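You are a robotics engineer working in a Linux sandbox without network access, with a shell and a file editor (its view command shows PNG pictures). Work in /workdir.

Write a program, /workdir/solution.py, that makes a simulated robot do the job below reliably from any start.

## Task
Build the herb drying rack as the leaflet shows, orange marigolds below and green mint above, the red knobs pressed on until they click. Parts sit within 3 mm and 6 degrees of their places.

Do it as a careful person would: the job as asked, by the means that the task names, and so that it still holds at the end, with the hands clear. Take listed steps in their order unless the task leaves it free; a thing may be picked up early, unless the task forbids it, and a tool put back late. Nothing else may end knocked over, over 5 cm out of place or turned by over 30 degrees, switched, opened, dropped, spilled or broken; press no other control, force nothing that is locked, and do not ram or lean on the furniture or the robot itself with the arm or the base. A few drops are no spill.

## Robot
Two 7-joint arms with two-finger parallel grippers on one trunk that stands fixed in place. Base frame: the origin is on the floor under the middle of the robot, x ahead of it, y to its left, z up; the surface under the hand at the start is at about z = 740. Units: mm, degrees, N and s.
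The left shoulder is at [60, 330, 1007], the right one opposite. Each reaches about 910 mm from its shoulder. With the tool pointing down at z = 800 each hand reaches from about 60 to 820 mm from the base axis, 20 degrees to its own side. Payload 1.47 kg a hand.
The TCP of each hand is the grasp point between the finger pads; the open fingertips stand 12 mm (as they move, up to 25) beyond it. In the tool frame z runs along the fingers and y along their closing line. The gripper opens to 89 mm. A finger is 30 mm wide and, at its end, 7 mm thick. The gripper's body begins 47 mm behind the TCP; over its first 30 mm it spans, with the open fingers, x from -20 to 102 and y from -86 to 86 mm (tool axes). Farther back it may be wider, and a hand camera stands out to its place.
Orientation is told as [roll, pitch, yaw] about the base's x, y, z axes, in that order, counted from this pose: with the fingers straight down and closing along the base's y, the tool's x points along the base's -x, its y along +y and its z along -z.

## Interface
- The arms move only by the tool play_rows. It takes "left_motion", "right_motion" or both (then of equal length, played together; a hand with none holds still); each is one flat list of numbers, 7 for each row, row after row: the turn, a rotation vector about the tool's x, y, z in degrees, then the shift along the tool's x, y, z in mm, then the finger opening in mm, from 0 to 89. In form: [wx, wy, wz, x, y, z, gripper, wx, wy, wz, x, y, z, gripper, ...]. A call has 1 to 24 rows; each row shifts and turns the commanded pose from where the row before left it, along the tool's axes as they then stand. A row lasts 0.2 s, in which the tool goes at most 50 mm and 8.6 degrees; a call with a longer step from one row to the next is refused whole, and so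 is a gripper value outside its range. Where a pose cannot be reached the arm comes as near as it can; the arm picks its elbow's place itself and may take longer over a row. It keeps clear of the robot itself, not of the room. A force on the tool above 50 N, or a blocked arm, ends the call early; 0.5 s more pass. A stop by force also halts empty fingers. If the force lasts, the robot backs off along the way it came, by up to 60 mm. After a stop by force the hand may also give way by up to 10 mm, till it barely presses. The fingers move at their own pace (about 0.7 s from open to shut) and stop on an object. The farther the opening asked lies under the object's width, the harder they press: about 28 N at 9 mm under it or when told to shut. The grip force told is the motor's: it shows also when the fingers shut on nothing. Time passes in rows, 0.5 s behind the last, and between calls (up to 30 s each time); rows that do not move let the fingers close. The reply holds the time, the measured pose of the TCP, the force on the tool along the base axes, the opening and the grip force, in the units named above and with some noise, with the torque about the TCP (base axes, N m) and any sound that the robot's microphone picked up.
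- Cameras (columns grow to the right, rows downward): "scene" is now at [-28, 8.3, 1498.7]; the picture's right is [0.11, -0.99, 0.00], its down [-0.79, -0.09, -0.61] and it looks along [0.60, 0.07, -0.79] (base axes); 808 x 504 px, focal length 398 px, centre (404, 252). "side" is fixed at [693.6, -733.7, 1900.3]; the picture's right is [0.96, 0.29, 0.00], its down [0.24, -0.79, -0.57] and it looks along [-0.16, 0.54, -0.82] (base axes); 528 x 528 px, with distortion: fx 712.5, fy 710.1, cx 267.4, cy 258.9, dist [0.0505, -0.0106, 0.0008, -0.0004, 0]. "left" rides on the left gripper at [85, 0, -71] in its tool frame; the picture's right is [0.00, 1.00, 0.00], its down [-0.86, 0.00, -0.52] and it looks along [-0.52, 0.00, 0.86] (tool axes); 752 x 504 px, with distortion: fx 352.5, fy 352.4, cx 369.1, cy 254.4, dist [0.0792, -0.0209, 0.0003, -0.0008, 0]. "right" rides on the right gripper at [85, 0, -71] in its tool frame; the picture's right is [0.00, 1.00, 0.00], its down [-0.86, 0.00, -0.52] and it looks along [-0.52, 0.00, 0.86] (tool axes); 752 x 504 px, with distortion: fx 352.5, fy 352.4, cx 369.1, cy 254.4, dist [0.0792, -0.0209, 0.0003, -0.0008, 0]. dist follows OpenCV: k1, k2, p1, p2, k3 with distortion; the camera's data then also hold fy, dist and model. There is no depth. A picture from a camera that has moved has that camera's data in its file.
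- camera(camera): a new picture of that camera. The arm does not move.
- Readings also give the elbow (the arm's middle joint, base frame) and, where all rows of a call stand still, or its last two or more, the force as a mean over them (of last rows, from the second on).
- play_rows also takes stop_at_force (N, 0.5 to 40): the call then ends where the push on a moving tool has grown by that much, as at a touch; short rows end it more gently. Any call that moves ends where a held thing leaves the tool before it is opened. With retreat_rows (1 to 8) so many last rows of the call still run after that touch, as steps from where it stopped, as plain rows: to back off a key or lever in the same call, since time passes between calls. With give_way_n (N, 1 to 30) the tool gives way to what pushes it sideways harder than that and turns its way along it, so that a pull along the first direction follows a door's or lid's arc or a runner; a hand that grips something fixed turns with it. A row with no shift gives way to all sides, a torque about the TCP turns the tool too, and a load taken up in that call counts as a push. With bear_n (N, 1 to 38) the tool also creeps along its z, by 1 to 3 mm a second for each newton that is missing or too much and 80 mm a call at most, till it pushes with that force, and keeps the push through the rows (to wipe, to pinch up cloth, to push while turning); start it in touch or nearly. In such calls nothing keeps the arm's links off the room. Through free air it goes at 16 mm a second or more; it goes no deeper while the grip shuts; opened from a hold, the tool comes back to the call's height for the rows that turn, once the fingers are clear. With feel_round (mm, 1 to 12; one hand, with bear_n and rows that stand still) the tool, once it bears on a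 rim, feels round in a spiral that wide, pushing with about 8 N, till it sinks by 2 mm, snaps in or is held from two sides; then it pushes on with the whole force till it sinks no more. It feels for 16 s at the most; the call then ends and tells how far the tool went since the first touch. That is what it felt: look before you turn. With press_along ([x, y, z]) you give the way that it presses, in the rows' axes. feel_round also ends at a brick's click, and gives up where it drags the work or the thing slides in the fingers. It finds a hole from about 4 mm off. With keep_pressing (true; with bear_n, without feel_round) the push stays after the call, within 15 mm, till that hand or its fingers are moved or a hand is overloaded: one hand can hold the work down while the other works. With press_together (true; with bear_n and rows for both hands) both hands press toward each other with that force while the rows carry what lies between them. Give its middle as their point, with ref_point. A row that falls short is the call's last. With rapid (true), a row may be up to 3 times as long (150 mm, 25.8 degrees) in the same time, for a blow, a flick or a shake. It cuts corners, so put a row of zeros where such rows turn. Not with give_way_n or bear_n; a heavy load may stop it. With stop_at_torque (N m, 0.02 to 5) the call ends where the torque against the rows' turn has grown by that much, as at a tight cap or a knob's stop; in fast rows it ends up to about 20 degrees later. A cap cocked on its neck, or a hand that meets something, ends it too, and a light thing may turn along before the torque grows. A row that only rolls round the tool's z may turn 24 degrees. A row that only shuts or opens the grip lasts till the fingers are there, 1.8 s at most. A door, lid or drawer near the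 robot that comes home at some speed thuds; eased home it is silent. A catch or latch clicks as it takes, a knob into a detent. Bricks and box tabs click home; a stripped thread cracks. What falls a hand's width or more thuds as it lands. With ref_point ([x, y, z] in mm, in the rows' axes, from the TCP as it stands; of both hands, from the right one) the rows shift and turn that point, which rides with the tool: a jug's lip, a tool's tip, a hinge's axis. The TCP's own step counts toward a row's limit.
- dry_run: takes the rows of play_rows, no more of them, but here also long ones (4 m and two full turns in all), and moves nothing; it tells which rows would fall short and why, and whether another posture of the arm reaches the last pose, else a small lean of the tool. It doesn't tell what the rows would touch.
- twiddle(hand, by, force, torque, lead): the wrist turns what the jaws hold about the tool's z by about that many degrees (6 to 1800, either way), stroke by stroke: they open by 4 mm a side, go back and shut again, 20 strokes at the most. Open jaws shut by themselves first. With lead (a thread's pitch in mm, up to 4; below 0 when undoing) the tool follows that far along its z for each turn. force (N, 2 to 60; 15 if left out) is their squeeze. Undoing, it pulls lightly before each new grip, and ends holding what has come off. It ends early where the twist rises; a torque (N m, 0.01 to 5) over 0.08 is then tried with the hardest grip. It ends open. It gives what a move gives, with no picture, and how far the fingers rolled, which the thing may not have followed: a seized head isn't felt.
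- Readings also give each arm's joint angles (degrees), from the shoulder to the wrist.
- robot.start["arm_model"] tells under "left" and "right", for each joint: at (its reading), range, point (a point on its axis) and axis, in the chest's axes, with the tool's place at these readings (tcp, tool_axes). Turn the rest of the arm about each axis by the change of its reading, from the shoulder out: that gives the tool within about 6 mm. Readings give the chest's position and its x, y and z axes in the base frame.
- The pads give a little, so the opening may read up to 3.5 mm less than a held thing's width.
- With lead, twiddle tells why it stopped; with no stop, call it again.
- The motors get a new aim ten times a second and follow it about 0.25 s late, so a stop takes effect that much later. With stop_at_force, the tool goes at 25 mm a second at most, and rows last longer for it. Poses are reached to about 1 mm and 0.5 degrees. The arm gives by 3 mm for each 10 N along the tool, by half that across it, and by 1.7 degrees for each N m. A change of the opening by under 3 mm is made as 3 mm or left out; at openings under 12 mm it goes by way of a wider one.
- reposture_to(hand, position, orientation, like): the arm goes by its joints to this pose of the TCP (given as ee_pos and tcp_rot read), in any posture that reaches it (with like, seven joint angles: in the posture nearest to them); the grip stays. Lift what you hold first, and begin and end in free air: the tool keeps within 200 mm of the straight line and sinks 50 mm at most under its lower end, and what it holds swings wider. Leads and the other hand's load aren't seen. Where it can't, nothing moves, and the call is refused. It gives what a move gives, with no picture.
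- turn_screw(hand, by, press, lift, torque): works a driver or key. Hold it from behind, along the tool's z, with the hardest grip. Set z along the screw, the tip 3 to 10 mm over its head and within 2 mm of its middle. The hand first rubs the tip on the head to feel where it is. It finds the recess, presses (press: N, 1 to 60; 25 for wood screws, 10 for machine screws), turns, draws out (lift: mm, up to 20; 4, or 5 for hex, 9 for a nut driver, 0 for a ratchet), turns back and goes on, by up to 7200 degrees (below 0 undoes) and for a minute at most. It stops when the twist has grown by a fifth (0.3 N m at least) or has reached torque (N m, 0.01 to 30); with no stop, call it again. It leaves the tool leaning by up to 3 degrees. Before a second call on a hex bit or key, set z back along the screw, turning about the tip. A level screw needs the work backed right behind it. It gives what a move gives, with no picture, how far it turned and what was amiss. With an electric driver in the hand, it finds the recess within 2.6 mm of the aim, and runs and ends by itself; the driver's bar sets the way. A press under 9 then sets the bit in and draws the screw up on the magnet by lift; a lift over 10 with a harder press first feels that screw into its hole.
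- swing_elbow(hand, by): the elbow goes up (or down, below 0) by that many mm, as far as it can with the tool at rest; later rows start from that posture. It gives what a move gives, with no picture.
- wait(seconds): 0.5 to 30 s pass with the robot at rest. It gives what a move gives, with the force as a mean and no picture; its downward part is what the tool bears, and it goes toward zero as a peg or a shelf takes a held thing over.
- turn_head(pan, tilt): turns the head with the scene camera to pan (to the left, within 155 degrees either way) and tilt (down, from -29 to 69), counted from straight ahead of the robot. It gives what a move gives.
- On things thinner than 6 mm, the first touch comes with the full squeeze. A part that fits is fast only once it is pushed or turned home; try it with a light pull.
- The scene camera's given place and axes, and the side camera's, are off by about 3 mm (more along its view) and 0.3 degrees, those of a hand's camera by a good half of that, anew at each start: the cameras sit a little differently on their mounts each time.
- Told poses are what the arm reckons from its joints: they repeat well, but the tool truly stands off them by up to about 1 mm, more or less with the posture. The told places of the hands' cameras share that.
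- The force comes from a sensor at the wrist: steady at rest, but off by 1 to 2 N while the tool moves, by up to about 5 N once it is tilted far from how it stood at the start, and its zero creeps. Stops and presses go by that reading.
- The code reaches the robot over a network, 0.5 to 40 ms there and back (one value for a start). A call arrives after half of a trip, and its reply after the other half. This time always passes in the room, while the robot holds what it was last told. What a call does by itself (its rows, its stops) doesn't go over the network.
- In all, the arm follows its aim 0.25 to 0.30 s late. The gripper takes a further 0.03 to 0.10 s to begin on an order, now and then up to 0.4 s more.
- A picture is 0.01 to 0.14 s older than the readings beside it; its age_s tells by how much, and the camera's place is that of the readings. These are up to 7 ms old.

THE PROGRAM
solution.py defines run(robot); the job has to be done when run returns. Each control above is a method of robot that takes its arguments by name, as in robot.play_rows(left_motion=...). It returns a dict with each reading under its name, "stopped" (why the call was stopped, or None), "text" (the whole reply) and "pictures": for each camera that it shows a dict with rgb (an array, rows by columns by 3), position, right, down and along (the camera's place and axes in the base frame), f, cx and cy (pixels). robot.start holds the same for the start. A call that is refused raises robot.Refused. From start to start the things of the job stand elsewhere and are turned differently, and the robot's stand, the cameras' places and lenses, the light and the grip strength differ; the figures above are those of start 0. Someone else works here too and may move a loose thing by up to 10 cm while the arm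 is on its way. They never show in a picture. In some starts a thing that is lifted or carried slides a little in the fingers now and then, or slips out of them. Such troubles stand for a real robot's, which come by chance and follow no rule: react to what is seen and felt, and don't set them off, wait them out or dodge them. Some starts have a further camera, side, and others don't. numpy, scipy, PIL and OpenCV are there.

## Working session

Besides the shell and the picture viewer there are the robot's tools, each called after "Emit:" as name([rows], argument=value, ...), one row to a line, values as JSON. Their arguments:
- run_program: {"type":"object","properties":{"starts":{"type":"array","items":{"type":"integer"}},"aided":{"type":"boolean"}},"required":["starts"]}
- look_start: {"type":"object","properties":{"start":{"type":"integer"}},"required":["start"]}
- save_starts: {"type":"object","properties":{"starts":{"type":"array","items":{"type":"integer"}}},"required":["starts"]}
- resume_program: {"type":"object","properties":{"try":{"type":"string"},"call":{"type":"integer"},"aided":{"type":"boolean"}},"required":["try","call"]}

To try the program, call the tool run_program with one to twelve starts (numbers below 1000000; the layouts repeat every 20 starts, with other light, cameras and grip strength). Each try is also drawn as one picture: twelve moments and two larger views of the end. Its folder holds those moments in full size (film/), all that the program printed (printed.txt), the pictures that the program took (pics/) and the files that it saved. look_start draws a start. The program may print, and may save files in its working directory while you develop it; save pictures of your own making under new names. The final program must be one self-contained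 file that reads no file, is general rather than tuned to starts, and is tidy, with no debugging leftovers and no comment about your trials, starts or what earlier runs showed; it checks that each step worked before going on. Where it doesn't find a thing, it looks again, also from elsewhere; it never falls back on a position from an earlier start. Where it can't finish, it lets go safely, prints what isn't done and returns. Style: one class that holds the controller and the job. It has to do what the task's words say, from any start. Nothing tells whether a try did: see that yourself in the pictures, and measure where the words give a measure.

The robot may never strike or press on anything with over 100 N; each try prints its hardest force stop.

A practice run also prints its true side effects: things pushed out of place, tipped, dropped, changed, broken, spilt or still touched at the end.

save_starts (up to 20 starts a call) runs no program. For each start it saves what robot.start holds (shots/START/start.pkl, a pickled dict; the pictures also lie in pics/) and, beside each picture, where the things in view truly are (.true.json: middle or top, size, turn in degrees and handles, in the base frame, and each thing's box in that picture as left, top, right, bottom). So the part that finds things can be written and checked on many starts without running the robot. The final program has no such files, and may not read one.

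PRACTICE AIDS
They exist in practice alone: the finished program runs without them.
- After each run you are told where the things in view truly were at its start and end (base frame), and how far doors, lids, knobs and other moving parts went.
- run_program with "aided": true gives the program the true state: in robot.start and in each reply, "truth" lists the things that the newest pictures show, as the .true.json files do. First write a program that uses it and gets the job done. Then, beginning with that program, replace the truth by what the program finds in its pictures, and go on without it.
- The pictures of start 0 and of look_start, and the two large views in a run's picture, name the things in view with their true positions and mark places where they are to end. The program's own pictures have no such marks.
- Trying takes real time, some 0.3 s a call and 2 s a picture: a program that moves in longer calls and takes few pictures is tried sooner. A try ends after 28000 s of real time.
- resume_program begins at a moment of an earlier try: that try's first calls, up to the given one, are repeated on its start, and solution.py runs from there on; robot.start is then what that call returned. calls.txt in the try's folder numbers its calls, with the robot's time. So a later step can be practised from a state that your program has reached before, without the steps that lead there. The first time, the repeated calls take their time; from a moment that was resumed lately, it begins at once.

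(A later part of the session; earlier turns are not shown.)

```bash
cd /workdir; sed -n 1,330p src/d_job.py
```

```text
# ---------------------------------------------------------------- the job

# For each step, in the leaflet's order: the height of the part's foot over the table, and how deep the pins go in.
STEPS = {"short": (22.0, 15.0), "marigold": (72.0, 31.0), "long": (88.0, 15.0), "mint": (158.0, 28.0),
         "knob": (174.0, 12.0)}
NAMES = {"short": "short post", "long": "long post", "marigold": "marigold screen", "mint": "mint screen",
         "knob": "knob", "base": "base", "leaflet": "leaflet"}
LOOKOUTS = [(330, 420), (330, -270), (330, 80), (600, 430), (600, -280), (560, 80), (420, 600), (420, -480)]
RESTS = {"left": upright_tool((330, 520, 1040), 100), "right": upright_tool((330, -520, 1040), -100)}


class RackBuilder:
    """Drives the two arms and builds the rack. A step that goes wrong raises RuntimeError and is tried anew."""

    def __init__(self, robot):
        self.robot, self.readings, self.snapped = robot, robot.start, False
        self.aims = {hand: self.tool(hand) for hand in SHOULDERS}
        self.openings = dict.fromkeys(SHOULDERS, 89.0)
        self.cameras, self.views = {}, []
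        for hand in SHOULDERS:
            picture = robot.start["pictures"][hand]
            view = make_view(picture, self.tool(hand), 89.0)
            self.cameras[hand] = {"mount": mount_error(view), "blue": table_colour(view.rgb)}
            self.views.append(make_view(picture, self.tool(hand), 89.0, **self.cameras[hand]))
        self.things = [SimpleNamespace(kind=kind, shape=shape, pose=None, last=None, seat=None, fast=False, tries=0)
                       for kind, shape in SHAPES.items() for _ in range(4 if kind in ROUND else 1)]
        self.base = next(thing for thing in self.things if thing.kind == "base")
        self.seats = [SimpleNamespace(kind=kind, offset=pose((x, y, level)), depth=depth)
                      for kind, (level, depth) in STEPS.items() for x, y in (CORNERS if kind in ROUND else [(0, 0)])]
        self.load, self.area, self.busy = None, None, "left"

    # ------------------------------------------------------------ moving

    def tool(self, hand):
        turn = Rotation.from_euler("xyz", self.readings[f"{hand}_tcp_rot"], degrees=True).as_matrix()
        return pose(self.readings[f"{hand}_ee_pos"], turn @ DOWN)

    def present_twist(self, hand):
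        """The arm's twist, counted on past 0 or 360 if the last joint stands that way."""
        joint = self.readings[f"{hand}_joint angles"][6] * (1 if hand == "left" else -1) + 180
        return joint + wrap(twist(hand, self.aims[hand]) - joint)

    def play(self, hand, poses, **options):
        """Leads a hand through the poses; tells whether it got to the last one without a stop."""
        for first in range(0, len(poses), 24):
            batch = poses[first:first + 24]
            motion = {f"{hand}_motion": rows(self.aims[hand], batch, self.openings[hand])}
            self.readings = self.robot.play_rows(**motion, **options)
            self.snapped |= any(sound in str(self.readings.get("heard")) for sound in ("snap", "click"))
            stopped, tool = self.readings["stopped"], self.tool(hand)
            off = inverse(batch[-1]) @ tool
            turn, shift = rotation_vector(off[:3, :3]), off[:3, 3]
            steady = not stopped and "bear_n" not in options and norm(shift) < 2 and norm(turn) < 1
            self.aims[hand] = batch[-1] @ pose(0.3 * shift, rotation(0.3 * turn)) if steady else tool
            if self.load and self.load.hand == hand:
                self.load.part.pose = tool @ self.load.grip
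                if "left the tool" in str(stopped) or self.readings[f"{hand}_grip_width"] < 4:
                    part, self.load = self.load.part, None
                    self.lose(part)
                    raise RuntimeError(f"a {NAMES[part.kind]} slipped out of the fingers")
            if stopped:
                return False
        return True

    def move(self, hand, target, swivel=0.0, gently=False):
        """Moves a hand in a straight line; gently, it stops at a touch."""
        options = {"stop_at_force": 8} if gently else {}
        for _ in range(3):
            if not self.play(hand, line(self.aims[hand], target, 28 if self.load else 42, swivel), **options):
                raise RuntimeError(f"the {hand} hand was stopped: {self.readings['stopped']}")
            if norm(self.tool(hand)[:3, 3] - target[:3, 3]) < 2.5:
                return
            swivel = 0.0
        raise RuntimeError(f"the {hand} hand does not get to where it should")

    def stay(self, hand, count=1, **options):
        self.play(hand, np.tile(self.aims[hand], (count, 1, 1)), **options)

    def set_fingers(self, hand, opening):
        self.openings[hand] = float(opening)
        self.stay(hand)
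        return self.readings[f"{hand}_grip_width"]

    def bear(self, hand, force, count, **options):
        """Pushes straight down with that force."""
        self.stay(hand, count, bear_n=force, press_along=(-self.tool(hand)[2, :3]).tolist(), **options)

    def way(self, hand, start, start_twist, end, load):
        """Up from the start and across to over the end, as (pose over the start, pose over the end, swivel)."""
        points = skin(gripper(50.0))
        if load:
            points = np.vstack([points, apply(load.grip, skin(load.part.shape))])
        swivel = swivel_between(hand, start, start_twist, end)
        return *flight(start, end, swivel, points, self.known(load and load.part)), swivel

    def park(self, hand):
        """Takes a hand to its rest, where the arm gets the posture that keeps its joints farthest from their stops."""
        self.busy = hand
        self.travel(hand, RESTS[hand])
        joints = self.readings[f"{hand}_joint angles"]
        if abs(joints[2]) > 25:
            with suppress(self.robot.Refused):
                self.readings = self.robot.reposture_to(hand=hand, position=self.readings[f"{hand}_ee_pos"],
                                                        orientation=self.readings[f"{hand}_tcp_rot"],
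                                                        like=[-35, -28, 0, 125, 0, 84, joints[6]])
                self.aims[hand] = self.tool(hand)

    def employ(self, hand):
        """Makes room for a hand: the other one goes to its rest."""
        if hand != self.busy:
            self.park(self.busy)
            self.busy = hand

    def travel(self, hand, end):
        """Takes a hand over everything to the end pose, or to as near over it as is safe at speed."""
        self.employ(hand)
        first, last, swivel = self.way(hand, self.aims[hand], self.present_twist(hand), end, self.load)
        if first[2, 3] > self.aims[hand][2, 3] + 1:
            self.move(hand, first)
        self.move(hand, last, swivel)

    def reaches(self, hand, stops, load=None):
        """Can the arm travel to these poses in turn? It carries the load on from the first."""
        self.employ(hand)
        path, here, wrung = [], self.aims[hand], self.present_twist(hand)
        for stop in stops:
            first, last, swivel = self.way(hand, here, wrung, stop, load if path else None)
            across = line(first, last, 20, swivel)
            path += [first, *across[np.linspace(0, len(across) - 1, 7).astype(int)[1:]], stop]
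            here, wrung = stop, twist(hand, stop)
        try:
            reply = self.robot.dry_run(**{f"{hand}_motion": rows(self.aims[hand], np.array(path), self.openings[hand])})
        except self.robot.Refused:
            return False
        return "fall short" not in reply["text"]

    # ------------------------------------------------------------ knowing where things are

    def known(self, *left_out):
        return [thing for thing in self.things
                if thing.pose is not None and not any(thing is other for other in left_out)]

    def rack(self):
        return [thing for thing in self.things if thing is self.base or thing.seat]

    def deck(self):
        """The rack's highest flat piece, by which it is recognised."""
        return max((thing for thing in self.rack() if thing.kind not in ROUND),
                   key=lambda thing: thing.seat.offset[2, 3] if thing.seat else 0)

    def put_rack(self, place, offset=np.eye(4)):
        """Stands the rack level on the table, so that its point with this offset from the base is at the place."""
        self.base.pose = pose((*place[:2, 3], TABLE + offset[2, 3])) @ spins(heading(place[:3, 0])) @ inverse(offset)
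        for thing in self.things:
            if thing.seat:
                thing.pose = self.base.pose @ thing.seat.offset

    def open_seats(self, kind=None):
        return [seat for seat in self.seats
                if kind in (None, seat.kind) and not any(thing.seat is seat for thing in self.things)]

    def settle(self, part):
        """Counts a part as built in if it is on an open seat; tells whether it is."""
        for seat in self.open_seats(part.kind):
            aside, above, tilt = misfit(part.kind, part.pose, self.base.pose @ seat.offset)
            if aside < 4 and -4 < above < (5 if part.kind == "knob" else 3) and tilt < (10 if part.kind in ROUND else 2):
                part.seat, part.pose = seat, self.base.pose @ seat.offset
                part.fast, part.tries = part.kind != "knob", 0
                return True
        return False

    def lose(self, thing):
        """Notes that a thing is no longer where it was; earlier views are then out of date."""
        for piece in self.rack() if thing is self.base else [thing]:
            piece.last, piece.pose = piece.pose, None
        self.views = []

    def look(self, hand):
        """Takes a picture, and notes which things are gone from where they were."""
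        picture = self.robot.camera(camera=hand)["pictures"][hand]
        view = make_view(picture, self.tool(hand), self.readings[f"{hand}_grip_width"], **self.cameras[hand])
        for thing in self.known(self.load and self.load.part):
            if thing is self.deck() and self.absent(thing, view):
                self.lose(self.base)
            elif thing.kind in STEPS and not thing.seat and self.absent(thing, view) and not self.measure(thing, view):
                self.lose(thing)
        self.views = [view] if self.load else [*self.views, view]
        return view

    def absent(self, thing, view):
        """Does the view show the thing's place, with other colours than the thing has?"""
        others = self.known(thing)
        return (agreement([view], thing.kind, thing.pose[None])[0] < -0.3
                and agreement([without(view, others)], thing.kind, thing.pose[None])[0] < -0.3
                and len(visible_edges(view, [thing], others)[0]) >= 12)

    def measure(self, thing, view):
        """Corrects the pose of a loose thing; tells whether the view shows it."""
        others = self.known(thing)
        place, score = polish([without(view, others)], thing.kind, thing.pose, *doubt(thing.kind, thing.pose, 4))
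        place, share = fit_resting(view, thing.kind, place, others)
        if score < 0.35 or share < 0.62:
            return False
        thing.pose = turned_like(thing.kind, place, thing.pose)
        return True

    def missing(self):
        return [thing for thing in self.things if thing.pose is None and not thing.seat]

    def guesses(self, thing, views):
        """Poses in which the views' colours may show a missing thing, as (pose, handicap); of a rack, its deck.

        A part that got lost may lie anyhow, or be on a seat."""
        kind, others = thing.kind, self.known()
        if thing is self.base:
            deck = self.deck()
            places = candidates(views, deck.kind, others, TABLE + (deck.seat.offset[2, 3] if deck.seat else 0))
            return [(place, 0) for place in places + [deck.last] * (deck.last is not None)]
        if thing.last is None or kind == "leaflet":
            return [(place, 0) for place in candidates(views, kind, others, TABLE)]
        places = candidates(views, kind, others)
        if kind == "knob" and places:
            # Its colours tell where a knob is, but hardly how it rests.
            spot = apply(places[agreement(views, kind, np.array(places)).argmax()], middle(kind))
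            spot[2] = support(others, spot[None])[0]
            places += [pose(spot + UP * rise) @ turn for turns, rise in attitudes(kind) for turn in turns[::2]]
        if self.base.pose is not None:
            places += [raised(self.base.pose @ seat.offset, seat.depth * share)
                       for seat in self.open_seats(kind) for share in (0, 0.5, 1)]
        leaning = [place for place in tumbled(views, kind, thing.last[:3, 3]) if gap(others, kind, place) < 15]
        return [(place, 0) for place in places] + [(place, 0.1) for place in leaning]

    def recognise(self, kind, guesses, views, least):
        """The guess whose colours and edges match best, with at least that share of its edges; else None."""
        others, judged, found = self.known(), [], []
        for place, handicap in guesses:
            scores = [agreement([view], kind, place[None])[0] for view in views]
            view = views[np.argmax(scores)]
            if sum(scores) > 0.4 and max(scores) > 0.35:
                _, share = refine(view, [body(SHAPES[kind], place)], others, *doubt(kind, place, 2.5), np.zeros(6), (6, 3))
                judged.append((share + np.mean(scores) / 3 - handicap, place, view, handicap))
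        for _, place, view, handicap in sorted(judged, key=lambda entry: -entry[0])[:4]:
            place, share = (place, 1.0) if kind == "leaflet" else fit_resting(view, kind, place, others)
            scores = [agreement([other], kind, place[None])[0] for other in views]
            if kind == "knob" and wrong_end(view, place):
                continue
            if share > least + handicap and sum(scores) > 0.5 and gap(others, kind, place) > -6.5:
                found.append((share + np.mean(scores) / 3 - handicap, place))
        return max(found, key=lambda entry: entry[0])[1] if found else None

    def search(self):
        """Seeks the missing things in the latest views."""
        for thing in self.missing() if self.views else ():
            sought = self.deck() if thing is self.base else thing
            views = [without(view, self.known()) for view in self.views[-6:]]
            least = 0.8 if thing.kind in ROUND and thing.last is None and len(self.views) < 7 else 0.64
            place = self.recognise(sought.kind, self.guesses(thing, views), views, least)
            if place is not None and thing is self.base:
                place = place if thing.last is None else turned_like("base", place, thing.last)
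                self.put_rack(place, sought.seat.offset if sought.seat else np.eye(4))
            elif thing is not self.base:
                thing.pose = place

    def look_at(self, spot):
        """Takes a picture of a spot on the table, from a side from which it has not lately been seen."""
        options = []
        for hand, distance, level in product(SHOULDERS, (40, 140, 240), (1000, 1060)):
            tools = upright_tool((*spot, level), np.arange(0, 360, 20)) @ pose((distance, 0, 0))
            costs = strain(hand, tools) + distance / 200 + (hand != self.busy) / 2 + (1060 - level) / 200
            costs += np.abs(twist(hand, tools) - self.present_twist(hand)) / 400
            for view in self.views:
                costs += np.maximum(220 - norm((tools @ (85, 0, -71, 1))[:, :3] - view.eye), 0) / 40
            options += [(cost, hand, tool) for cost, tool in zip(costs, tools) if np.isfinite(cost)]
        for _, hand, tool in sorted(options, key=lambda option: option[0])[:6]:
            if self.reaches(hand, [tool]):
                self.openings[hand] = 89.0
                self.travel(hand, tool)
                self.look(hand)
                return

    def find(self, wanted):
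        """Looks for the missing things, first where they last were and then all over, until the wanted are found."""
        self.search()
        lately = [thing.last[:2, 3] for thing in wanted if thing.pose is None and thing.last is not None]
        for spot in lately * 3 + LOOKOUTS * 2:
            if all(thing.pose is not None for thing in wanted):
                return
            self.look_at(spot)
            self.search()

    def sight_rack(self, view, seat):
        """Corrects the rack's pose, most of all about this seat, as far as the view shows it."""
        if self.base.pose is not None:
            pieces = self.rack()
            others, frame = self.known(*pieces), self.base.pose @ seat.offset
            if len(visible_edges(view, pieces, others)[0]) < 40:
                return
            spread = np.array([0.2, 0.2, 1.0, 3.0, 3.0, 1.0])
            motion, _ = fit_edges(view, pieces, others, frame, spread)
            step, share = refine(view, [body(piece.shape, motion @ piece.pose) for piece in pieces], others,
                                 motion @ frame, 0.4 * spread, np.zeros(6), focus=frame[:3, 3] if seat.kind in ROUND else None)
            seen = step @ motion @ frame
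            if share > (0.45 if norm(seen[:3, 3] - frame[:3, 3]) < 3 else 0.62):
                self.put_rack(seen, seat.offset)
                return
            self.lose(self.base)
        raise RuntimeError("the rack is not where it was")

    def sight_load(self, view):
        """Corrects how the part sits in the fingers; tells whether the view shows it there."""
        part, tool = self.load.part, self.tool(self.load.hand)
        frame = tool @ pose(UP * 13)
        turn = 6.0 if part.kind in ROUND else 4.0
        place, _ = polish([without(view, [])], part.kind, part.pose, frame, np.array([0.2, turn, 0.2, 3, 1.5, 3]))
        fits = [(fit_edges(view, [body(part.shape, start)], [], frame, np.array([0.4, turn / 2, 0.4, 2, 2, 2])), start)
                for start in (part.pose, place)]
        (motion, share), start = max(fits, key=lambda fit: fit[0][1])
        if share < (0.6 if part.kind in ROUND else 0.5):
            return False
        part.pose = motion @ start
        self.load.grip = inverse(tool) @ part.pose
        return True

    # ------------------------------------------------------------ handling parts

    def plan(self, part, goals, seating):
        twists = {hand: self.present_twist(hand) for hand in SHOULDERS}
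        for plan in transfers(part, goals, self.known(part), twists, seating):
            load = SimpleNamespace(part=part, grip=inverse(plan.pick) @ plan.start)
            if self.reaches(plan.hand, [plan.pick, plan.put], load):
```

```bash
cd /workdir; sed -n 331,640p src/d_job.py; cat dev/rs.py; ls runs/017* | head -30
```

```text
                return plan
        return None

    def free_places(self, part, goal):
        """Free places on the table from which the part can be taken on to the goal, as lists of (pose, cost).

        The upright ones come first; a part that lies and cannot be stood up may then be laid elsewhere."""
        things, shape = self.known(part), skin(part.shape)
        spots = grid(np.arange(250, 700, 30), np.arange(-450, 600, 30), (TABLE,))
        spots = spots[(self.area.find_simplex(spots[:, :2]) >= 0) & (norm(spots - part.pose[:3, 3]) > 50)]
        least, room = (25.0, 80.0) if part.kind in ROUND else (75.0, 135.0)
        rooms = np.array([clearance(things, spot + np.outer((10, 60), UP), room) for spot in spots])
        spots, rooms = spots[rooms > least], rooms[rooms > least]
        costs = (room - rooms) / 15 + norm(spots - part.pose[:3, 3]) / 400
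        for turns, rise in attitudes(part.kind)[:1 if slant(part.pose[:3, 2]) < 10 else 2]:
            places = pose(spots + UP * rise)[:, None] @ turns[::3]
            upright = slant(turns[0, :3, 2]) < 10
            totals = costs[:, None] + (onward(part.kind, places, goal, things) if upright else np.zeros(places.shape[:2]))
            best = sorted(zip(places.reshape(-1, 4, 4), totals.ravel()), key=lambda entry: entry[1])[:300]
            best = [(place, cost + (0 if upright else raising(part.kind, place, things))) for place, cost in best]
            yield [(place, cost) for place, cost in best
                   if np.isfinite(cost) and clearance(things, apply(place, shape)) > 12]

    def pick(self, part, plan):
        """Comes down on the part in stages, looking at each, and grips it."""
        hand, opening = plan.hand, opening_for(plan.width)
        part.tries += 1
        handle, part.pose = inverse(plan.start) @ plan.pick, plan.start
        self.openings[hand] = opening
        self.travel(hand, plan.pick)
        tips = apply(plan.pick, skin(fingers(opening)))[:, 2].min()
        over = apply(part.pose, skin(part.shape))[:, 2].max() + 15 - tips
        for lift in (over, 0, 0) if self.aims[hand][2, 3] - plan.pick[2, 3] > over + 25 else (0, 0):
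            view = self.look(hand)
            if part.pose is None or not self.measure(part, view):
                if part.pose is not None:
                    self.lose(part)
                raise RuntimeError(f"a {NAMES[part.kind]} is not where it was")
            for thing in self.known(*self.rack(), part):
                if thing.kind != "leaflet" and norm(thing.pose[:2, 3] - part.pose[:2, 3]) < 130:
                    self.measure(thing, view)
            tool = part.pose @ handle
            if self.missing() and self.views == [view]:
                self.search()
            if not np.isfinite(crowding(self.known(part), tool, opening)):
                raise RuntimeError(f"there is no room to take a {NAMES[part.kind]} this way")
            above = raised(tool, max(self.aims[hand][2, 3] - tool[2, 3], 0))
            if norm(above[:3, 3] - self.aims[hand][:3, 3]) > 4:
                self.move(hand, above, gently=True)
            if norm(raised(tool, lift)[:3, 3] - self.aims[hand][:3, 3]) > 1.5:
                self.move(hand, raised(tool, lift), gently=True)
        width = self.set_fingers(hand, 0)
        if abs(width - plan.width + 0.5) > 4.5:
            self.lose(part)
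            raise RuntimeError(f"the fingers missed a {NAMES[part.kind]}")
        self.load = SimpleNamespace(hand=hand, part=part, width=width, origin=part.pose,
                                    grip=inverse(self.tool(hand)) @ part.pose)

    def release(self):
        """Opens the fingers and lifts them off the part."""
        load, self.load, self.views = self.load, None, []
        self.set_fingers(load.hand, opening_for(load.width - 6))
        tips = apply(self.aims[load.hand], skin(fingers(load.width)))[:, 2].min()
        top = apply(load.part.pose, skin(load.part.shape))[:, 2].max()
        self.move(load.hand, raised(self.aims[load.hand], top + 22 - tips))

    def set_down(self, place):
        """Stands or lays the held part on a place, or beside it if that is no longer free."""
        hand, part = self.load.hand, self.load.part
        for _ in range(4):
            self.travel(hand, raised(place, 30) @ inverse(self.load.grip))
            self.sight_load(self.look(hand))
            self.search()
            wanted, place = place, self.free_beside(place)
            if place is wanted:
                break
        tool = place @ inverse(self.load.grip)
        self.play(hand, line(self.aims[hand], raised(tool, 12), 20), stop_at_force=6)
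        if not self.readings["stopped"]:
            self.play(hand, line(self.aims[hand], raised(tool, -8), 1.5), stop_at_force=4)
        self.release()
        if part.pose[2, 3] < place[2, 3] + 4:
            part.pose = place
        if not self.measure(part, self.look(hand)) and part.pose is not None:
            self.lose(part)

    def free_beside(self, place):
        """The place itself if the held part and the hand fit there, else the nearest one where they do."""
        hand, part = self.load.hand, self.load.part
        things, shifts = self.known(part), grid(range(-160, 161, 20), range(-160, 161, 20), (0,))
        for shift in shifts[np.argsort(norm(shifts))]:
            other = pose(shift) @ place if shift.any() else place
            tool = other @ inverse(self.load.grip)
            if shift.any() and not (self.area.find_simplex(other[:2, 3]) >= 0 and np.isfinite(strain(hand, tool))):
                continue
            if (clearance(things, apply(raised(other, 8), skin(part.shape))) > (12 if shift.any() else 1)
                    and np.isfinite(crowding(things, raised(tool, 5), opening_for(self.load.width - 6)))):
                return other
        return place

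    def insert(self, seat, end):
        """Slides the held part onto its pins, lets go of it once it is seen to be on them, and checks it."""
        hand, part = self.load.hand, self.load.part
        offset = inverse(self.base.pose) @ end
        hover, pushes = seat.depth + (30 if part.kind in ROUND else 45), 0
        tool = end @ inverse(self.load.grip)
        for _ in range(8):
            self.travel(hand, raised(tool, hover))
            if self.aims[hand][2, 3] > tool[2, 3] + hover + 10:
                self.move(hand, raised(tool, hover), gently=self.aims[hand][2, 3] < tool[2, 3] + hover + 60)
            view = self.look(hand)
            if not self.sight_load(view):
                raise RuntimeError(f"a {NAMES[part.kind]} is not seen in the fingers")
            self.sight_rack(view, seat)
            self.search()
            loose = self.known(part, *self.rack())
            if clearance(loose, apply(self.base.pose @ offset, skin(part.shape))) < 1:
                raise RuntimeError(f"something is in the way of a {NAMES[part.kind]}")
            tool = self.base.pose @ offset @ inverse(self.load.grip)
            if norm(tool[:2, 3] - self.aims[hand][:2, 3]) > 8:
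                continue
            self.move(hand, raised(tool, seat.depth + 5), gently=True)
            if self.push_on(seat, tool, feel=pushes > 0):
                break
            self.move(hand, raised(self.aims[hand], tool[2, 3] + hover - self.aims[hand][2, 3]))
            pushes += 1
        else:
            raise RuntimeError(f"a {NAMES[part.kind]} does not go on")
        self.release()
        self.confirm(hand, part, seat)

    def push_on(self, seat, tool, feel):
        """Pushes the held part down to the tool pose; tells whether it is well onto its pins."""
        hand, part = self.load.hand, self.load.part
        self.bear(hand, 7, int(seat.depth / 3) + 7)
        if feel and self.tool(hand)[2, 3] - tool[2, 3] > seat.depth - 3:
            self.bear(hand, 8, 1, feel_round=5)
        if 3.5 < self.tool(hand)[2, 3] - tool[2, 3] < seat.depth - 1.5:
            self.bear(hand, 10, int(seat.depth / 3) + 7, give_way_n=2)
        goal = self.base.pose @ seat.offset
        self.sight_load(self.look(hand))
        aside, above, tilt = misfit(part.kind, part.pose, goal)
        return aside < 7 and -5 < above < seat.depth - 5 and tilt < (15 if part.kind == "knob" else 6)

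    def confirm(self, hand, part, seat):
        """Checks that a released part is on its seat, and presses it down if it is not quite."""
        for _ in range(3):
            view = self.look(hand)
            self.sight_rack(view, seat)
            if part.pose is None:
                break
            goal = turned_like(part.kind, self.base.pose @ seat.offset, part.pose)
            fits, spread = [], np.array([1.5, 1.5, 0.5, 1, 1, np.clip(part.pose[2, 3] - goal[2, 3], 0.7, 3)])
            for place, bonus in ((goal, 0.08), (part.pose, 0)):
                motion, share = fit_edges(view, [body(part.shape, place)], self.known(part), place, spread)
                fits.append((share + bonus, share, motion @ place))
            _, share, part.pose = max(fits, key=lambda fit: fit[0])
            aside, above, tilt = misfit(part.kind, part.pose, goal)
            if share < 0.45 or aside > 5 or above > seat.depth - 3 or tilt > 10:
                break
            if self.settle(part):
                return
            above, opening = self.aims[hand], self.openings[hand]
            self.press(part, seat, 12)
            self.openings[hand] = opening
            self.travel(hand, above)
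        if part.pose is not None:
            self.lose(part)
        raise RuntimeError(f"a {NAMES[part.kind]} is not on its seat")

    def press(self, part, seat, force):
        """Presses on the part's top with the shut fingertips; tells whether it snapped."""
        top = apply(part.pose, UP * height(part.kind))
        tools, options = pressing_tools(top), []
        for hand in SHOULDERS:
            costs = np.maximum(strain(hand, tools), strain(hand, raised(tools, 30))) + slant(-tools[:, :3, 2]) / 18
            costs += (hand != self.busy) / 2 + np.abs(twist(hand, tools) - self.present_twist(hand)) / 200
            costs += part.tries * RANDOM.uniform(0, 0.5, len(costs))
            options += [(cost, hand, tools[index]) for cost, index in choices(tools, costs, self.known(part), 0.0, 3)]
        for _, hand, tool in sorted(options, key=lambda option: option[0]):
            if self.reaches(hand, [tool]):
                break
        else:
            raise RuntimeError(f"no arm can press on a {NAMES[part.kind]}")
        self.openings[hand] = 0.0
        self.travel(hand, raised(tool, 30))
        if self.aims[hand][2, 3] > tool[2, 3] + 40:
            self.move(hand, raised(tool, 30), gently=True)
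        before = self.base.pose @ seat.offset
        self.sight_rack(self.look(hand), seat)
        tool = self.base.pose @ seat.offset @ inverse(before) @ tool
        # The arm gives more along the tool than across it; pushed this way, it presses straight down.
        way = unit(tool[:3, 2] - UP)
        self.move(hand, pose(-6 * way) @ tool, gently=True)
        self.snapped = False
        self.play(hand, line(self.aims[hand], pose(min(0.9 * force, 25) * way) @ tool, 1.4), stop_at_force=force)
        if not part.seat:
            part.pose = raised(part.pose, self.tool(hand)[2, 3] - tool[2, 3])
        self.move(hand, pose(-30 * way) @ tool)
        return self.snapped

    # ------------------------------------------------------------ the steps

    def pairings(self, parts, seats):
        """All pairs of part and seat, those first that belong to the easiest way of filling the seats."""
        grips = np.array([way[0] for way in seating_handles(parts[0].kind)])

        def effort(kind, place):
            return np.array([min(strain(hand, equivalents(kind, place)[:, None] @ grips).min(), 9)
                             for hand in SHOULDERS])

        goals = [self.base.pose @ seat.offset for seat in seats]
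        costs = np.array([[(effort(part.kind, part.pose) + effort(part.kind, raised(goal, 45))
                            + [0.3 * (hand != self.busy) for hand in SHOULDERS]).min()
                           + norm(part.pose[:3, 3] - goal[:3, 3]) / 1000 for goal in goals] for part in parts])
        costs[linear_sum_assignment(costs)] -= 100
        return [(parts[index // len(seats)], seats[index % len(seats)]) for index in np.argsort(costs, axis=None)]

    def advance(self, kind):
        """Puts one part of this kind on the rack, or else moves one to where it can be taken better.

        Parts that have fallen onto the rack come first, as they would be in the way."""
        loose = [thing for thing in self.things if thing.kind == kind and not thing.seat]
        self.find([self.base, *loose])
        parts = [part for part in loose if part.pose is not None]
        if self.base.pose is None or not parts:
            raise LookupError(f"the {NAMES[kind if self.base.pose is not None else 'base']} is nowhere to be seen")
        if any([self.settle(part) for part in parts]):
            return
        if min(part.tries for part in parts) > 8:
            raise LookupError(f"a {NAMES[kind]} has failed too often")
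        parts = [part for part in parts if part.pose[2, 3] > TABLE + 15 and part.tries < 6] or parts
        pairs = self.pairings(parts, self.open_seats(kind))
        for part, seat in pairs[:len(parts)]:
            plan = self.plan(part, [(self.base.pose @ seat.offset, 0)], seating=True)
            if plan:
                self.pick(part, plan)
                self.insert(seat, plan.end)
                return
        for part, seat in pairs[:len(parts)]:
            for places in filter(None, self.free_places(part, self.base.pose @ seat.offset)):
                plan = self.plan(part, places, seating=False)
                if plan:
                    self.pick(part, plan)
                    self.set_down(plan.end)
                    return
        raise LookupError(f"no arm can bring a {NAMES[kind]} to its place")

    def click(self, knob):
        """Presses a knob home, the harder the more often it has been tried."""
        self.find([self.base])
        if self.base.pose is None:
            raise LookupError("the rack is nowhere to be seen")
        knob.tries += 1
        knob.fast = self.press(knob, knob.seat, min(17 + 6 * knob.tries, 39))

    def let_go(self):
        """Puts back what is held, and lifts the hand clear."""
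        hand = self.busy
        for _ in range(3):
            try:
                if self.load:
                    self.set_down(self.load.origin)
                if 0 < self.openings[hand] < 30 or self.readings[f"{hand}_grip_width"] > self.openings[hand] + 3:
                    self.set_fingers(hand, opening_for(self.readings[f"{hand}_grip_width"]))
                self.travel(hand, self.aims[hand])
                return
            except (RuntimeError, self.robot.Refused) as trouble:
                print(f"While letting go: {trouble}.")

    def build(self):
        self.search()
        self.park("right")
        self.park("left")
        self.find(self.things)
        self.area = Delaunay([thing.pose[:2, 3] for thing in self.known() if thing.kind != "leaflet"])
        for _ in range(50):
            knobs = [thing for thing in self.things if thing.seat and not thing.fast and thing.tries < 4]
            if not knobs and not self.open_seats():
                return
            try:
                if abs(self.readings[f"{self.busy}_joint angles"][0]) > 100:
                    self.park(self.busy)
                if knobs:
                    self.click(knobs[0])
                else:
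                    self.advance(self.open_seats()[0].kind)
            except (RuntimeError, self.robot.Refused) as trouble:
                print(f"Trying again: {trouble}.")
                self.let_go()

    def run(self):
        try:
            self.build()
            self.travel(self.busy, RESTS[self.busy])
        except (LookupError, RuntimeError, self.robot.Refused) as trouble:
            print(f"Stopping: {trouble}.")
            self.let_go()
        undone = [f"a {NAMES[seat.kind]} is not on" for seat in self.open_seats()]
        undone += ["a knob has not clicked" for thing in self.things if thing.seat and not thing.fast]
        print("Not done: " + "; ".join(undone) + "." if undone else "The rack is built.")


def run(robot):
    RackBuilder(robot).run()
import sys,glob,re
for d in sorted(glob.glob(f'/workdir/runs/{sys.argv[1]}_start*'),key=lambda d:int(d.split('start')[-1])):
    print('=====',d.split('/')[-1])
    L=open((glob.glob(d+'/log.txt')+[d+'/printed.txt'])[0]).read().splitlines()
    started=False
    for l in L:
        started=started or 'PLAN' in l
        if started and (re.search(r'LOSE|DROPPED|Trying|Stopping|While|Not done|built|push_on False|relay|seat None|thud|Error|look_at|found|PRESS.*False|stop_at_force.: 8.*stopped',l)): print(l[:int(sys.argv[2]) if len(sys.argv)>2 else 170])
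    print('dry fails',sum('] dry ' in l for l in L),'give_way',sum('give_way' in l for l in L),'feel',sum('feel_round' in l for l in L),'last',[l[:22] for l in L if l.startswith('[')][-1:])
runs/017_start48:
calls.txt
film
film.png
log.pkl
log.txt
pics
printed.txt
solution.py

runs/017_start49:
calls.txt
film
film.png
log.pkl
log.txt
pics
printed.txt
solution.py

runs/017_start50:
calls.txt
film
film.png
log.pkl
log.txt
pics
printed.txt
solution.py
```

```bash
cd /workdir; python3 dev/rs.py 017 150 | awk '/look_at/{n++; next} {if(n)print "   ("n" look_at)"; n=0; print}'
```

```text
===== 017_start48
[63s r154 p7] DROPPED short [462.2, 77.8, 910.8]
[66s r154 p7] LOSE short [461.1  77.4 859.3] sl0.1 yaw-15.0
Trying again: a short post slipped out of the fingers.
   (1 look_at)
[68s r163 p8] found short [448.2  71.5 762. ] sl0.0 yaw-0.0 ERR[1.2 0.5 0.4] tt0
[333s r778 p57] DROPPED mint [595.1, -216.1, 978.3]
[337s r778 p57] LOSE mint [ 595.4 -215.2  943.8] sl0.1 yaw81.6
Trying again: a mint screen slipped out of the fingers.
   (1 look_at)
[339s r789 p58] found mint [ 620.2 -280.9  740. ] sl0.0 yaw79.5 ERR[ 0.2  0.1 -1. ] tt1 dyaw-0.5
[358s r831 p61] DROPPED mint [565.4, -132.6, 989.6]
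[362s r831 p61] LOSE mint [ 565.2 -132.4  954.9] sl0.1 yaw85.1
Trying again: a mint screen slipped out of the fingers.
   (1 look_at)
[364s r840 p62] found mint [ 585.5 -206.9  755.9] sl7.1 yaw74.9 ERR[1.  1.6 3.8] tt6 dyaw-0.1
[380s r879 p65]   play right {} [584.0, -211.5, 965.3] F [0.2, 0.1, -0.8] w 14.0 None thud
[385s r888 p66] LOSE base [520.1  -9.4 740. ] sl0.0 yaw89.7
Trying again: the rack is not where it was.
   (16 look_at)
[590s r1275 p85] LOSE knob [381.8 -93.1 740. ] sl0.0 yaw-0.0
   (3 look_at)
Stopping: the base is nowhere to be seen.
Not done: a mint screen is not on; a knob is not on; a knob is not on; a knob is not on; a knob is not on.
dry fails 2 give_way 2 feel 0 last ['[602s r1301 p87] missi']
===== 017_start49
[83s r198 p9] DROPPED short [420.9, 70.0, 912.7]
[86s r198 p9] LOSE short [420.6  70.4 860.4] sl0.1 yaw60.5
Trying again: a short post slipped out of the fingers.
   (2 look_at)
[95s r218 p11] found short [363.9  25.7 740. ] sl0.0 yaw-0.0 ERR[-0.1 -1.3  0.3] tt0
[503s r1197 p82] DROPPED knob [351.5, 480.0, 893.7]
[507s r1197 p82] LOSE knob [352.  479.6 860.4] sl0.4 yaw150.0
Trying again: a knob slipped out of the fingers.
   (1 look_at)
[509s r1206 p83] found knob [298.5 538.4 765.3] sl140.0 yaw111.6 ERR[ 0.8 -2.  -0.4] tt140
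[509s r1206 p83] PLAN knob [298.5 538.4 765.3] seat None
[509s r1208 p83] PLAN knob [298.5 538.4 765.3] relay None
[509s r1229 p83] PLAN knob [298.5 538.4 765.3] relay left cost 6.5 to [390.2 459.8 749.5] twist 289>290 lean 50>8 w24
[538s r1267 p86] DROPPED knob [395.2, 454.5, 891.8]
[543s r1267 p86] LOSE knob [390.7 460.3 869.9] sl81.8 yaw-46.0
Trying again: a knob slipped out of the fingers.
   (1 look_at)
[545s r1276 p87] found knob [377.5 467.8 749.5] sl82.0 yaw-46.0 ERR[ 0.1 -2.2 -0.6] tt82
The rack is built.
dry fails 0 give_way 1 feel 0 last ['[586s r1378 p94] PRESS']
===== 017_start50
[137s r306 p17] LOSE short [ 359.8 -233.5  740. ] sl0.0 yaw-165.0
Trying again: a short post is not where it was.
   (1 look_at)
[141s r317 p18] found short [ 359.8 -233.5  740. ] sl0.0 yaw-0.0 ERR[-0.2  0.5  0.3] tt0
[180s r392 p25] LOSE short [296.6 431.2 740. ] sl0.0 yaw-90.0
Trying again: a short post is not where it was.
   (1 look_at)
[184s r403 p26] found short [296.2 432.4 740. ] sl0.0 yaw-0.0 ERR[-0.8  1.4  0.4] tt0
[195s r421 p28] LOSE short [296.6 431.6 740. ] sl0.0 yaw-90.0
Trying again: a short post is not where it was.
   (1 look_at)
[198s r431 p29] found short [296.3 432.  740. ] sl0.0 yaw0.0 ERR[-0.7  1.   0.4] tt0
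[207s r451 p31] LOSE short [296.1 431.9 740. ] sl0.0 yaw-90.0
Trying again: a short post is not where it was.
   (1 look_at)
[211s r460 p32] found short [296.4 432.1 740. ] sl0.0 yaw0.0 ERR[-0.6  1.1  0.4] tt0
[475s r1099 p80] DROPPED knob [378.1, 248.6, 967.8]
[480s r1099 p80] LOSE knob [378.5 248.4 935. ] sl0.2 yaw45.0
Trying again: a knob slipped out of the fingers.
   (1 look_at)
[482s r1107 p81] found knob [334.6  77.9 740. ] sl0.0 yaw0.0 ERR[-0.4  3.9  2. ] tt82
[489s r1122 p82] LOSE knob [334.6  77.9 740. ] sl0.0 yaw45.0
Trying again: a knob is not where it was.
   (1 look_at)
[492s r1132 p83] found knob [330.7  59.5 749.5] sl82.0 yaw73.2 ERR[-0.3 -1.2 -0.6] tt82
[557s r1281 p93] DROPPED knob [433.8, 223.8, 960.7]
[561s r1281 p93] LOSE knob [433.6 224.8 928.2] sl0.4 yaw44.6
Trying again: a knob slipped out of the fingers.
   (9 look_at)
[615s r1385 p102] found knob [581.  737.2 749.5] sl82.0 yaw0.9 ERR[  2.9 -12.6   5.4] tt71
[638s r1428 p105] DROPPED knob [414.0, 161.0, 943.2]
[642s r1428 p105] LOSE knob [412.5 153.7 908.4] sl37.5 yaw78.8
Trying again: a knob slipped out of the fingers.
   (1 look_at)
[644s r1436 p106] found knob [419.3 291.8 740. ] sl0.0 yaw-0.0 ERR[ 0.3 -1.2  0. ] tt0
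[684s r1530 p113] PLAN knob [581.  737.2 749.5] seat None
[684s r1532 p113] PLAN knob [581.  737.2 749.5] relay None
[684s r1546 p113] PLAN knob [581.  737.2 749.5] relay left cost 3.9 to [570.2 519.8 749.5] twist 142>113 lean 8>8 w24
[703s r1569 p116] LOSE knob [581.3 751.4 749.5] sl82.0 yaw178.8
Trying again: a knob is not where it was.
   (1 look_at)
[710s r1583 p117] found knob [598.7 737.1 765.3] sl140.0 yaw-32.4 ERR[-0.9 -8.   8.6] tt71
[710s r1583 p117] PLAN knob [598.7 737.1 765.3] seat None
[710s r1585 p117] PLAN knob [598.7 737.1 765.3] relay None
[710s r1611 p117] PLAN knob [598.7 737.1 765.3] relay left cost 6.8 to [610.  496.1 749.5] twist 92>76 lean 50>8 w24
[729s r1619 p118] LOSE knob [598.7 737.1 765.3] sl140.0 yaw-32.4
Trying again: a knob is not where it was.
   (1 look_at)
[735s r1630 p119] found knob [605.1 742.4 749.5] sl82.0 yaw177.2 ERR[-0.7 -6.9  5.4] tt71
[749s r1653 p121] LOSE knob [604.2 750.7 749.5] sl82.0 yaw174.8
Trying again: a knob is not where it was.
   (1 look_at)
[755s r1667 p122] found knob [574.9 744.7 746.9] sl49.2 yaw69.1 ERR[-7.3 -9.4 10.1] tt71
[755s r1683 p122] PLAN knob [574.9 744.7 746.9] seat None
[755s r1702 p122] PLAN knob [574.9 744.7 746.9] relay left cost 5.8 to [580. 510. 740.] twist 121>113 lean 4>45 w24
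[772s r1709 p123] LOSE knob [574.9 744.7 746.9] sl49.2 yaw157.2
Trying again: a knob is not where it was.
   (4 look_at)
[803s r1769 p127] found knob [582.4 736.1 765.3] sl140.0 yaw-138.7 ERR[-2.8 -7.9  8.6] tt71
[803s r1769 p127] PLAN knob [582.4 736.1 765.3] seat None
[803s r1771 p127] PLAN knob [582.4 736.1 765.3] relay None
[803s r1776 p127] PLAN knob [582.4 736.1 765.3] relay None
Stopping: no arm can bring a knob to its place.
Not done: a knob is not on.
dry fails 4 give_way 0 feel 0 last ['[803s r1776 p127] PLAN']
===== 017_start51
[223s r489 p28] DROPPED marigold [512.3, 441.4, 900.4]
[226s r489 p28] LOSE marigold [513.1 441.9 866.6] sl0.3 yaw70.5
Trying again: a marigold screen slipped out of the fingers.
   (1 look_at)
[229s r500 p29] found marigold [526.6 520.4 740. ] sl0.0 yaw71.2 ERR[ 0.6 -1.6 -0. ] tt0 dyaw0.2
[245s r533 p32] DROPPED marigold [524.8, 521.8, 895.2]
[248s r533 p32] LOSE marigold [524.7 522.6 860.9] sl0.1 yaw71.2
Trying again: a marigold screen slipped out of the fingers.
   (1 look_at)
[250s r544 p33] found marigold [526.8 520.3 740. ] sl0.0 yaw71.2 ERR[-0.2 -0.7 -0. ] tt0 dyaw0.2
[267s r581 p36] DROPPED marigold [473.5, 194.8, 920.5]
[272s r581 p36] LOSE marigold [473.  194.3 886.6] sl0.3 yaw65.8
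Trying again: a marigold screen slipped out of the fingers.
   (2 look_at)
[284s r608 p38] found marigold [480.9 250.1 806. ] sl43.9 yaw71.1 ERR[-0.5 -1.5 -1.6] tt44 dyaw0.1
[324s r706 p45] DROPPED long [561.9, 250.2, 945.2]
[328s r706 p45] LOSE long [560.8 250.3 873.1] sl0.1 yaw155.7
Trying again: a long post slipped out of the fingers.
   (1 look_at)
[330s r715 p46] found long [525.8 292.1 750.4] sl90.0 yaw-155.3 ERR[ 0.1 -1.3 -0.6] tt90
The rack is built.
dry fails 0 give_way 0 feel 0 last ['[650s r1504 p102] PRES']
===== 017_start52
[159s r371 p24] DROPPED marigold [604.9, 249.9, 903.8]
[162s r371 p24] LOSE marigold [604.2 250.8 870.3] sl0.0 yaw82.8
Trying again: a marigold screen slipped out of the fingers.
   (1 look_at)
[165s r383 p25] found marigold [627.4 327.1 740. ] sl0.0 yaw82.1 ERR[ 0.4  2.1 -0. ] tt0 dyaw0.1
[234s r548 p39] DROPPED long [477.6, 403.5, 931.0]
[238s r548 p39] LOSE long [477.2 403.8 859.9] sl0.0 yaw-135.0
Trying again: a long post slipped out of the fingers.
   (1 look_at)
[240s r558 p40] found long [475.4 405.3 740. ] sl0.0 yaw0.0 ERR[-1.6  3.3 -0. ] tt0
[328s r767 p59] DROPPED mint [569.7, -165.8, 982.0]
[331s r767 p59] LOSE mint [ 569. -166.  948.] sl0.2 yaw88.1
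Trying again: a mint screen slipped out of the fingers.
   (1 look_at)
[333s r778 p60] found mint [ 584.1 -229.   740. ] sl0.0 yaw88.1 ERR[ 2.1  1.  -0. ] tt0 dyaw0.1
[424s r1004 p76] DROPPED knob [480.0, 63.1, 969.0]
[428s r1004 p76] LOSE knob [480.1  63.5 936.2] sl0.0 yaw27.9
Trying again: a knob slipped out of the fingers.
   (1 look_at)
[430s r1010 p77] found knob [426.2  28.6 740. ] sl0.0 yaw0.0 ERR[-1.8  1.6 -0. ] tt0
The rack is built.
dry fails 0 give_way 0 feel 0 last ['[559s r1356 p98] PRESS']
===== 017_start53
[204s r487 p30] DROPPED long [586.3, 62.3, 942.8]
[208s r487 p30] LOSE long [586.8  62.8 871.8] sl0.3 yaw58.3
Trying again: a long post slipped out of the fingers.
   (1 look_at)
[210s r496 p31] found long [562.3 110.7 750.4] sl90.0 yaw173.5 ERR[-0.1  0.4 -0.6] tt90
[336s r783 p55] DROPPED mint [534.4, -123.2, 984.3]
[340s r783 p55] LOSE mint [ 534.  -123.8  950.2] sl0.1 yaw108.4
Trying again: a mint screen slipped out of the fingers.
   (1 look_at)
[342s r794 p56] found mint [ 552.  -188.5  740. ] sl0.0 yaw94.3 ERR[ 1.  -0.5 -0. ] tt0 dyaw0.3
[465s r1124 p79] DROPPED knob [428.3, -438.3, 892.7]
[469s r1124 p79] LOSE knob [ 428.5 -437.7  859.9] sl0.2 yaw149.9
Trying again: a knob slipped out of the fingers.
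   (1 look_at)
[472s r1132 p80] found knob [ 403.4 -408.9  765.3] sl140.0 yaw-45.6 ERR[ 0.1 -0.5 -0.4] tt140
[472s r1132 p80] PLAN knob [ 403.4 -408.9  765.3] seat None
[472s r1136 p80] PLAN knob [ 403.4 -408.9  765.3] relay None
[489s r1164 p80] PLAN knob [ 403.4 -408.9  765.3] relay left cost 6.3 to [ 319.8 -249.8  749.5] twist 206>200 lean 50>8 w24
[540s r1268 p88] DROPPED knob [506.7, 48.1, 997.9]
[546s r1268 p88] LOSE knob [506.3  47.7 965. ] sl0.3 yaw170.9
Trying again: a knob slipped out of the fingers.
   (1 look_at)
[548s r1275 p89] found knob [472.1 107.6 911.5] sl82.0 yaw-122.2 ERR[-0.3 -1.1  1.4] tt82
[548s r1275 p89] PLAN knob [472.1 107.6 911.5] seat None
[548s r1279 p89] PLAN knob [472.1 107.6 911.5] relay None
[548s r1287 p89] PLAN knob [472.1 107.6 911.5] relay None
Stopping: no arm can bring a knob to its place.
Not done: a knob is not on; a knob is not on.
dry fails 0 give_way 0 feel 0 last ['[548s r1287 p89] PLAN ']
===== 017_start54
[112s r265 p14] DROPPED short [285.5, 174.3, 912.1]
[116s r265 p14] LOSE short [285.5 174.1 860.3] sl0.2 yaw0.0
Trying again: a short post slipped out of the fingers.
   (1 look_at)
[118s r275 p15] found short [284.6 173.1 740. ] sl0.0 yaw-0.0 ERR[-0.4 -1.9  0.3] tt0
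[197s r445 p28] DROPPED marigold [605.2, 422.8, 894.9]
[201s r445 p28] LOSE marigold [605.2 423.2 860.4] sl0.3 yaw17.1
Trying again: a marigold screen slipped out of the fingers.
   (1 look_at)
[203s r456 p29] found marigold [605.6 423.4 740. ] sl0.0 yaw17.1 ERR[ 1.6 -1.6 -0. ] tt0 dyaw0.1
[218s r491 p32] DROPPED marigold [561.5, 269.1, 905.7]
[222s r491 p32] LOSE marigold [561.2 269.6 871.8] sl0.4 yaw55.1
Trying again: a marigold screen slipped out of the fingers.
   (1 look_at)
[224s r501 p33] found marigold [581.  330.3 740. ] sl0.0 yaw40.4 ERR[2.  0.3 0. ] tt0 dyaw0.4
[240s r532 p36] DROPPED marigold [580.8, 330.2, 894.1]
[243s r532 p36] LOSE marigold [580.8 330.5 860.1] sl0.1 yaw40.4
Trying again: a marigold screen slipped out of the fingers.
   (1 look_at)
[246s r542 p37] found marigold [583.2 330.7 740. ] sl0.0 yaw40.6 ERR[ 2.2 -0.3 -0. ] tt0 dyaw-0.4
[508s r1181 p87] LOSE knob [ 282.2 -100.4  740. ] sl0.0 yaw-0.0
Trying again: a knob is not where it was.
[510s r1187 p87] found knob [251.8 -42.4 740. ] sl0.0 yaw-0.0 ERR[-0.2 -0.4 -0. ] tt0
The rack is built.
dry fails 0 give_way 1 feel 0 last ['[593s r1394 p101] PRES']
===== 017_start55
[109s r243 p13] DROPPED short [645.8, 265.1, 911.3]
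[113s r243 p13] LOSE short [646.6 265.2 860. ] sl0.2 yaw60.0
Trying again: a short post slipped out of the fingers.
   (1 look_at)
[115s r253 p14] found short [647.1 267.3 750.4] sl90.0 yaw-96.1 ERR[-0.4 -0.4 -0.6] tt90
[143s r318 p19] PLAN short [647.1 267.3 750.4] seat None
[143s r319 p19] PLAN short [647.1 267.3 750.4] relay None
[143s r336 p19] PLAN short [647.1 267.3 750.4] relay left cost 6.1 to [610.  275.  750.4] twist 73>99 lean 15>15 w21
[166s r363 p22] DROPPED short [610.5, 309.9, 890.0]
[170s r364 p22] LOSE short [610.3 274.7 870.2] sl90.0 yaw-0.4
Trying again: a short post slipped out of the fingers.
   (1 look_at)
[172s r373 p23] found short [578.8 281.6 750.4] sl90.0 yaw-129.8 ERR[ 0.   0.  -0.6] tt90
[224s r486 p32] DROPPED marigold [515.8, 315.9, 910.6]
[228s r486 p32] LOSE marigold [515.1 316.2 876.6] sl0.2 yaw37.3
Trying again: a marigold screen slipped out of the fingers.
[230s r493 p33] LOSE knob [502.1 356.4 740. ] sl0.0 yaw-0.0
   (1 look_at)
[230s r498 p33] found marigold [549.5 381.8 757.1] sl8.9 yaw59.2 ERR[-0.   0.2 -2. ] tt10 dyaw0.2
[263s r578 p39] found knob [501.6 356.1 740. ] sl0.0 yaw0.0 ERR[-0.4  0.1  0. ] tt0
[296s r654 p46] DROPPED long [318.7, -148.7, 932.5]
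[300s r654 p46] LOSE long [ 318.9 -148.3  860.6] sl0.4 yaw30.0
Trying again: a long post slipped out of the fingers.
   (1 look_at)
[302s r662 p47] found long [ 312.8 -135.9  750.4] sl90.0 yaw-139.4 ERR[ 0.2 -0.5 -0.6] tt90
The rack is built.
dry fails 0 give_way 1 feel 0 last ['[575s r1353 p97] PRESS']
```

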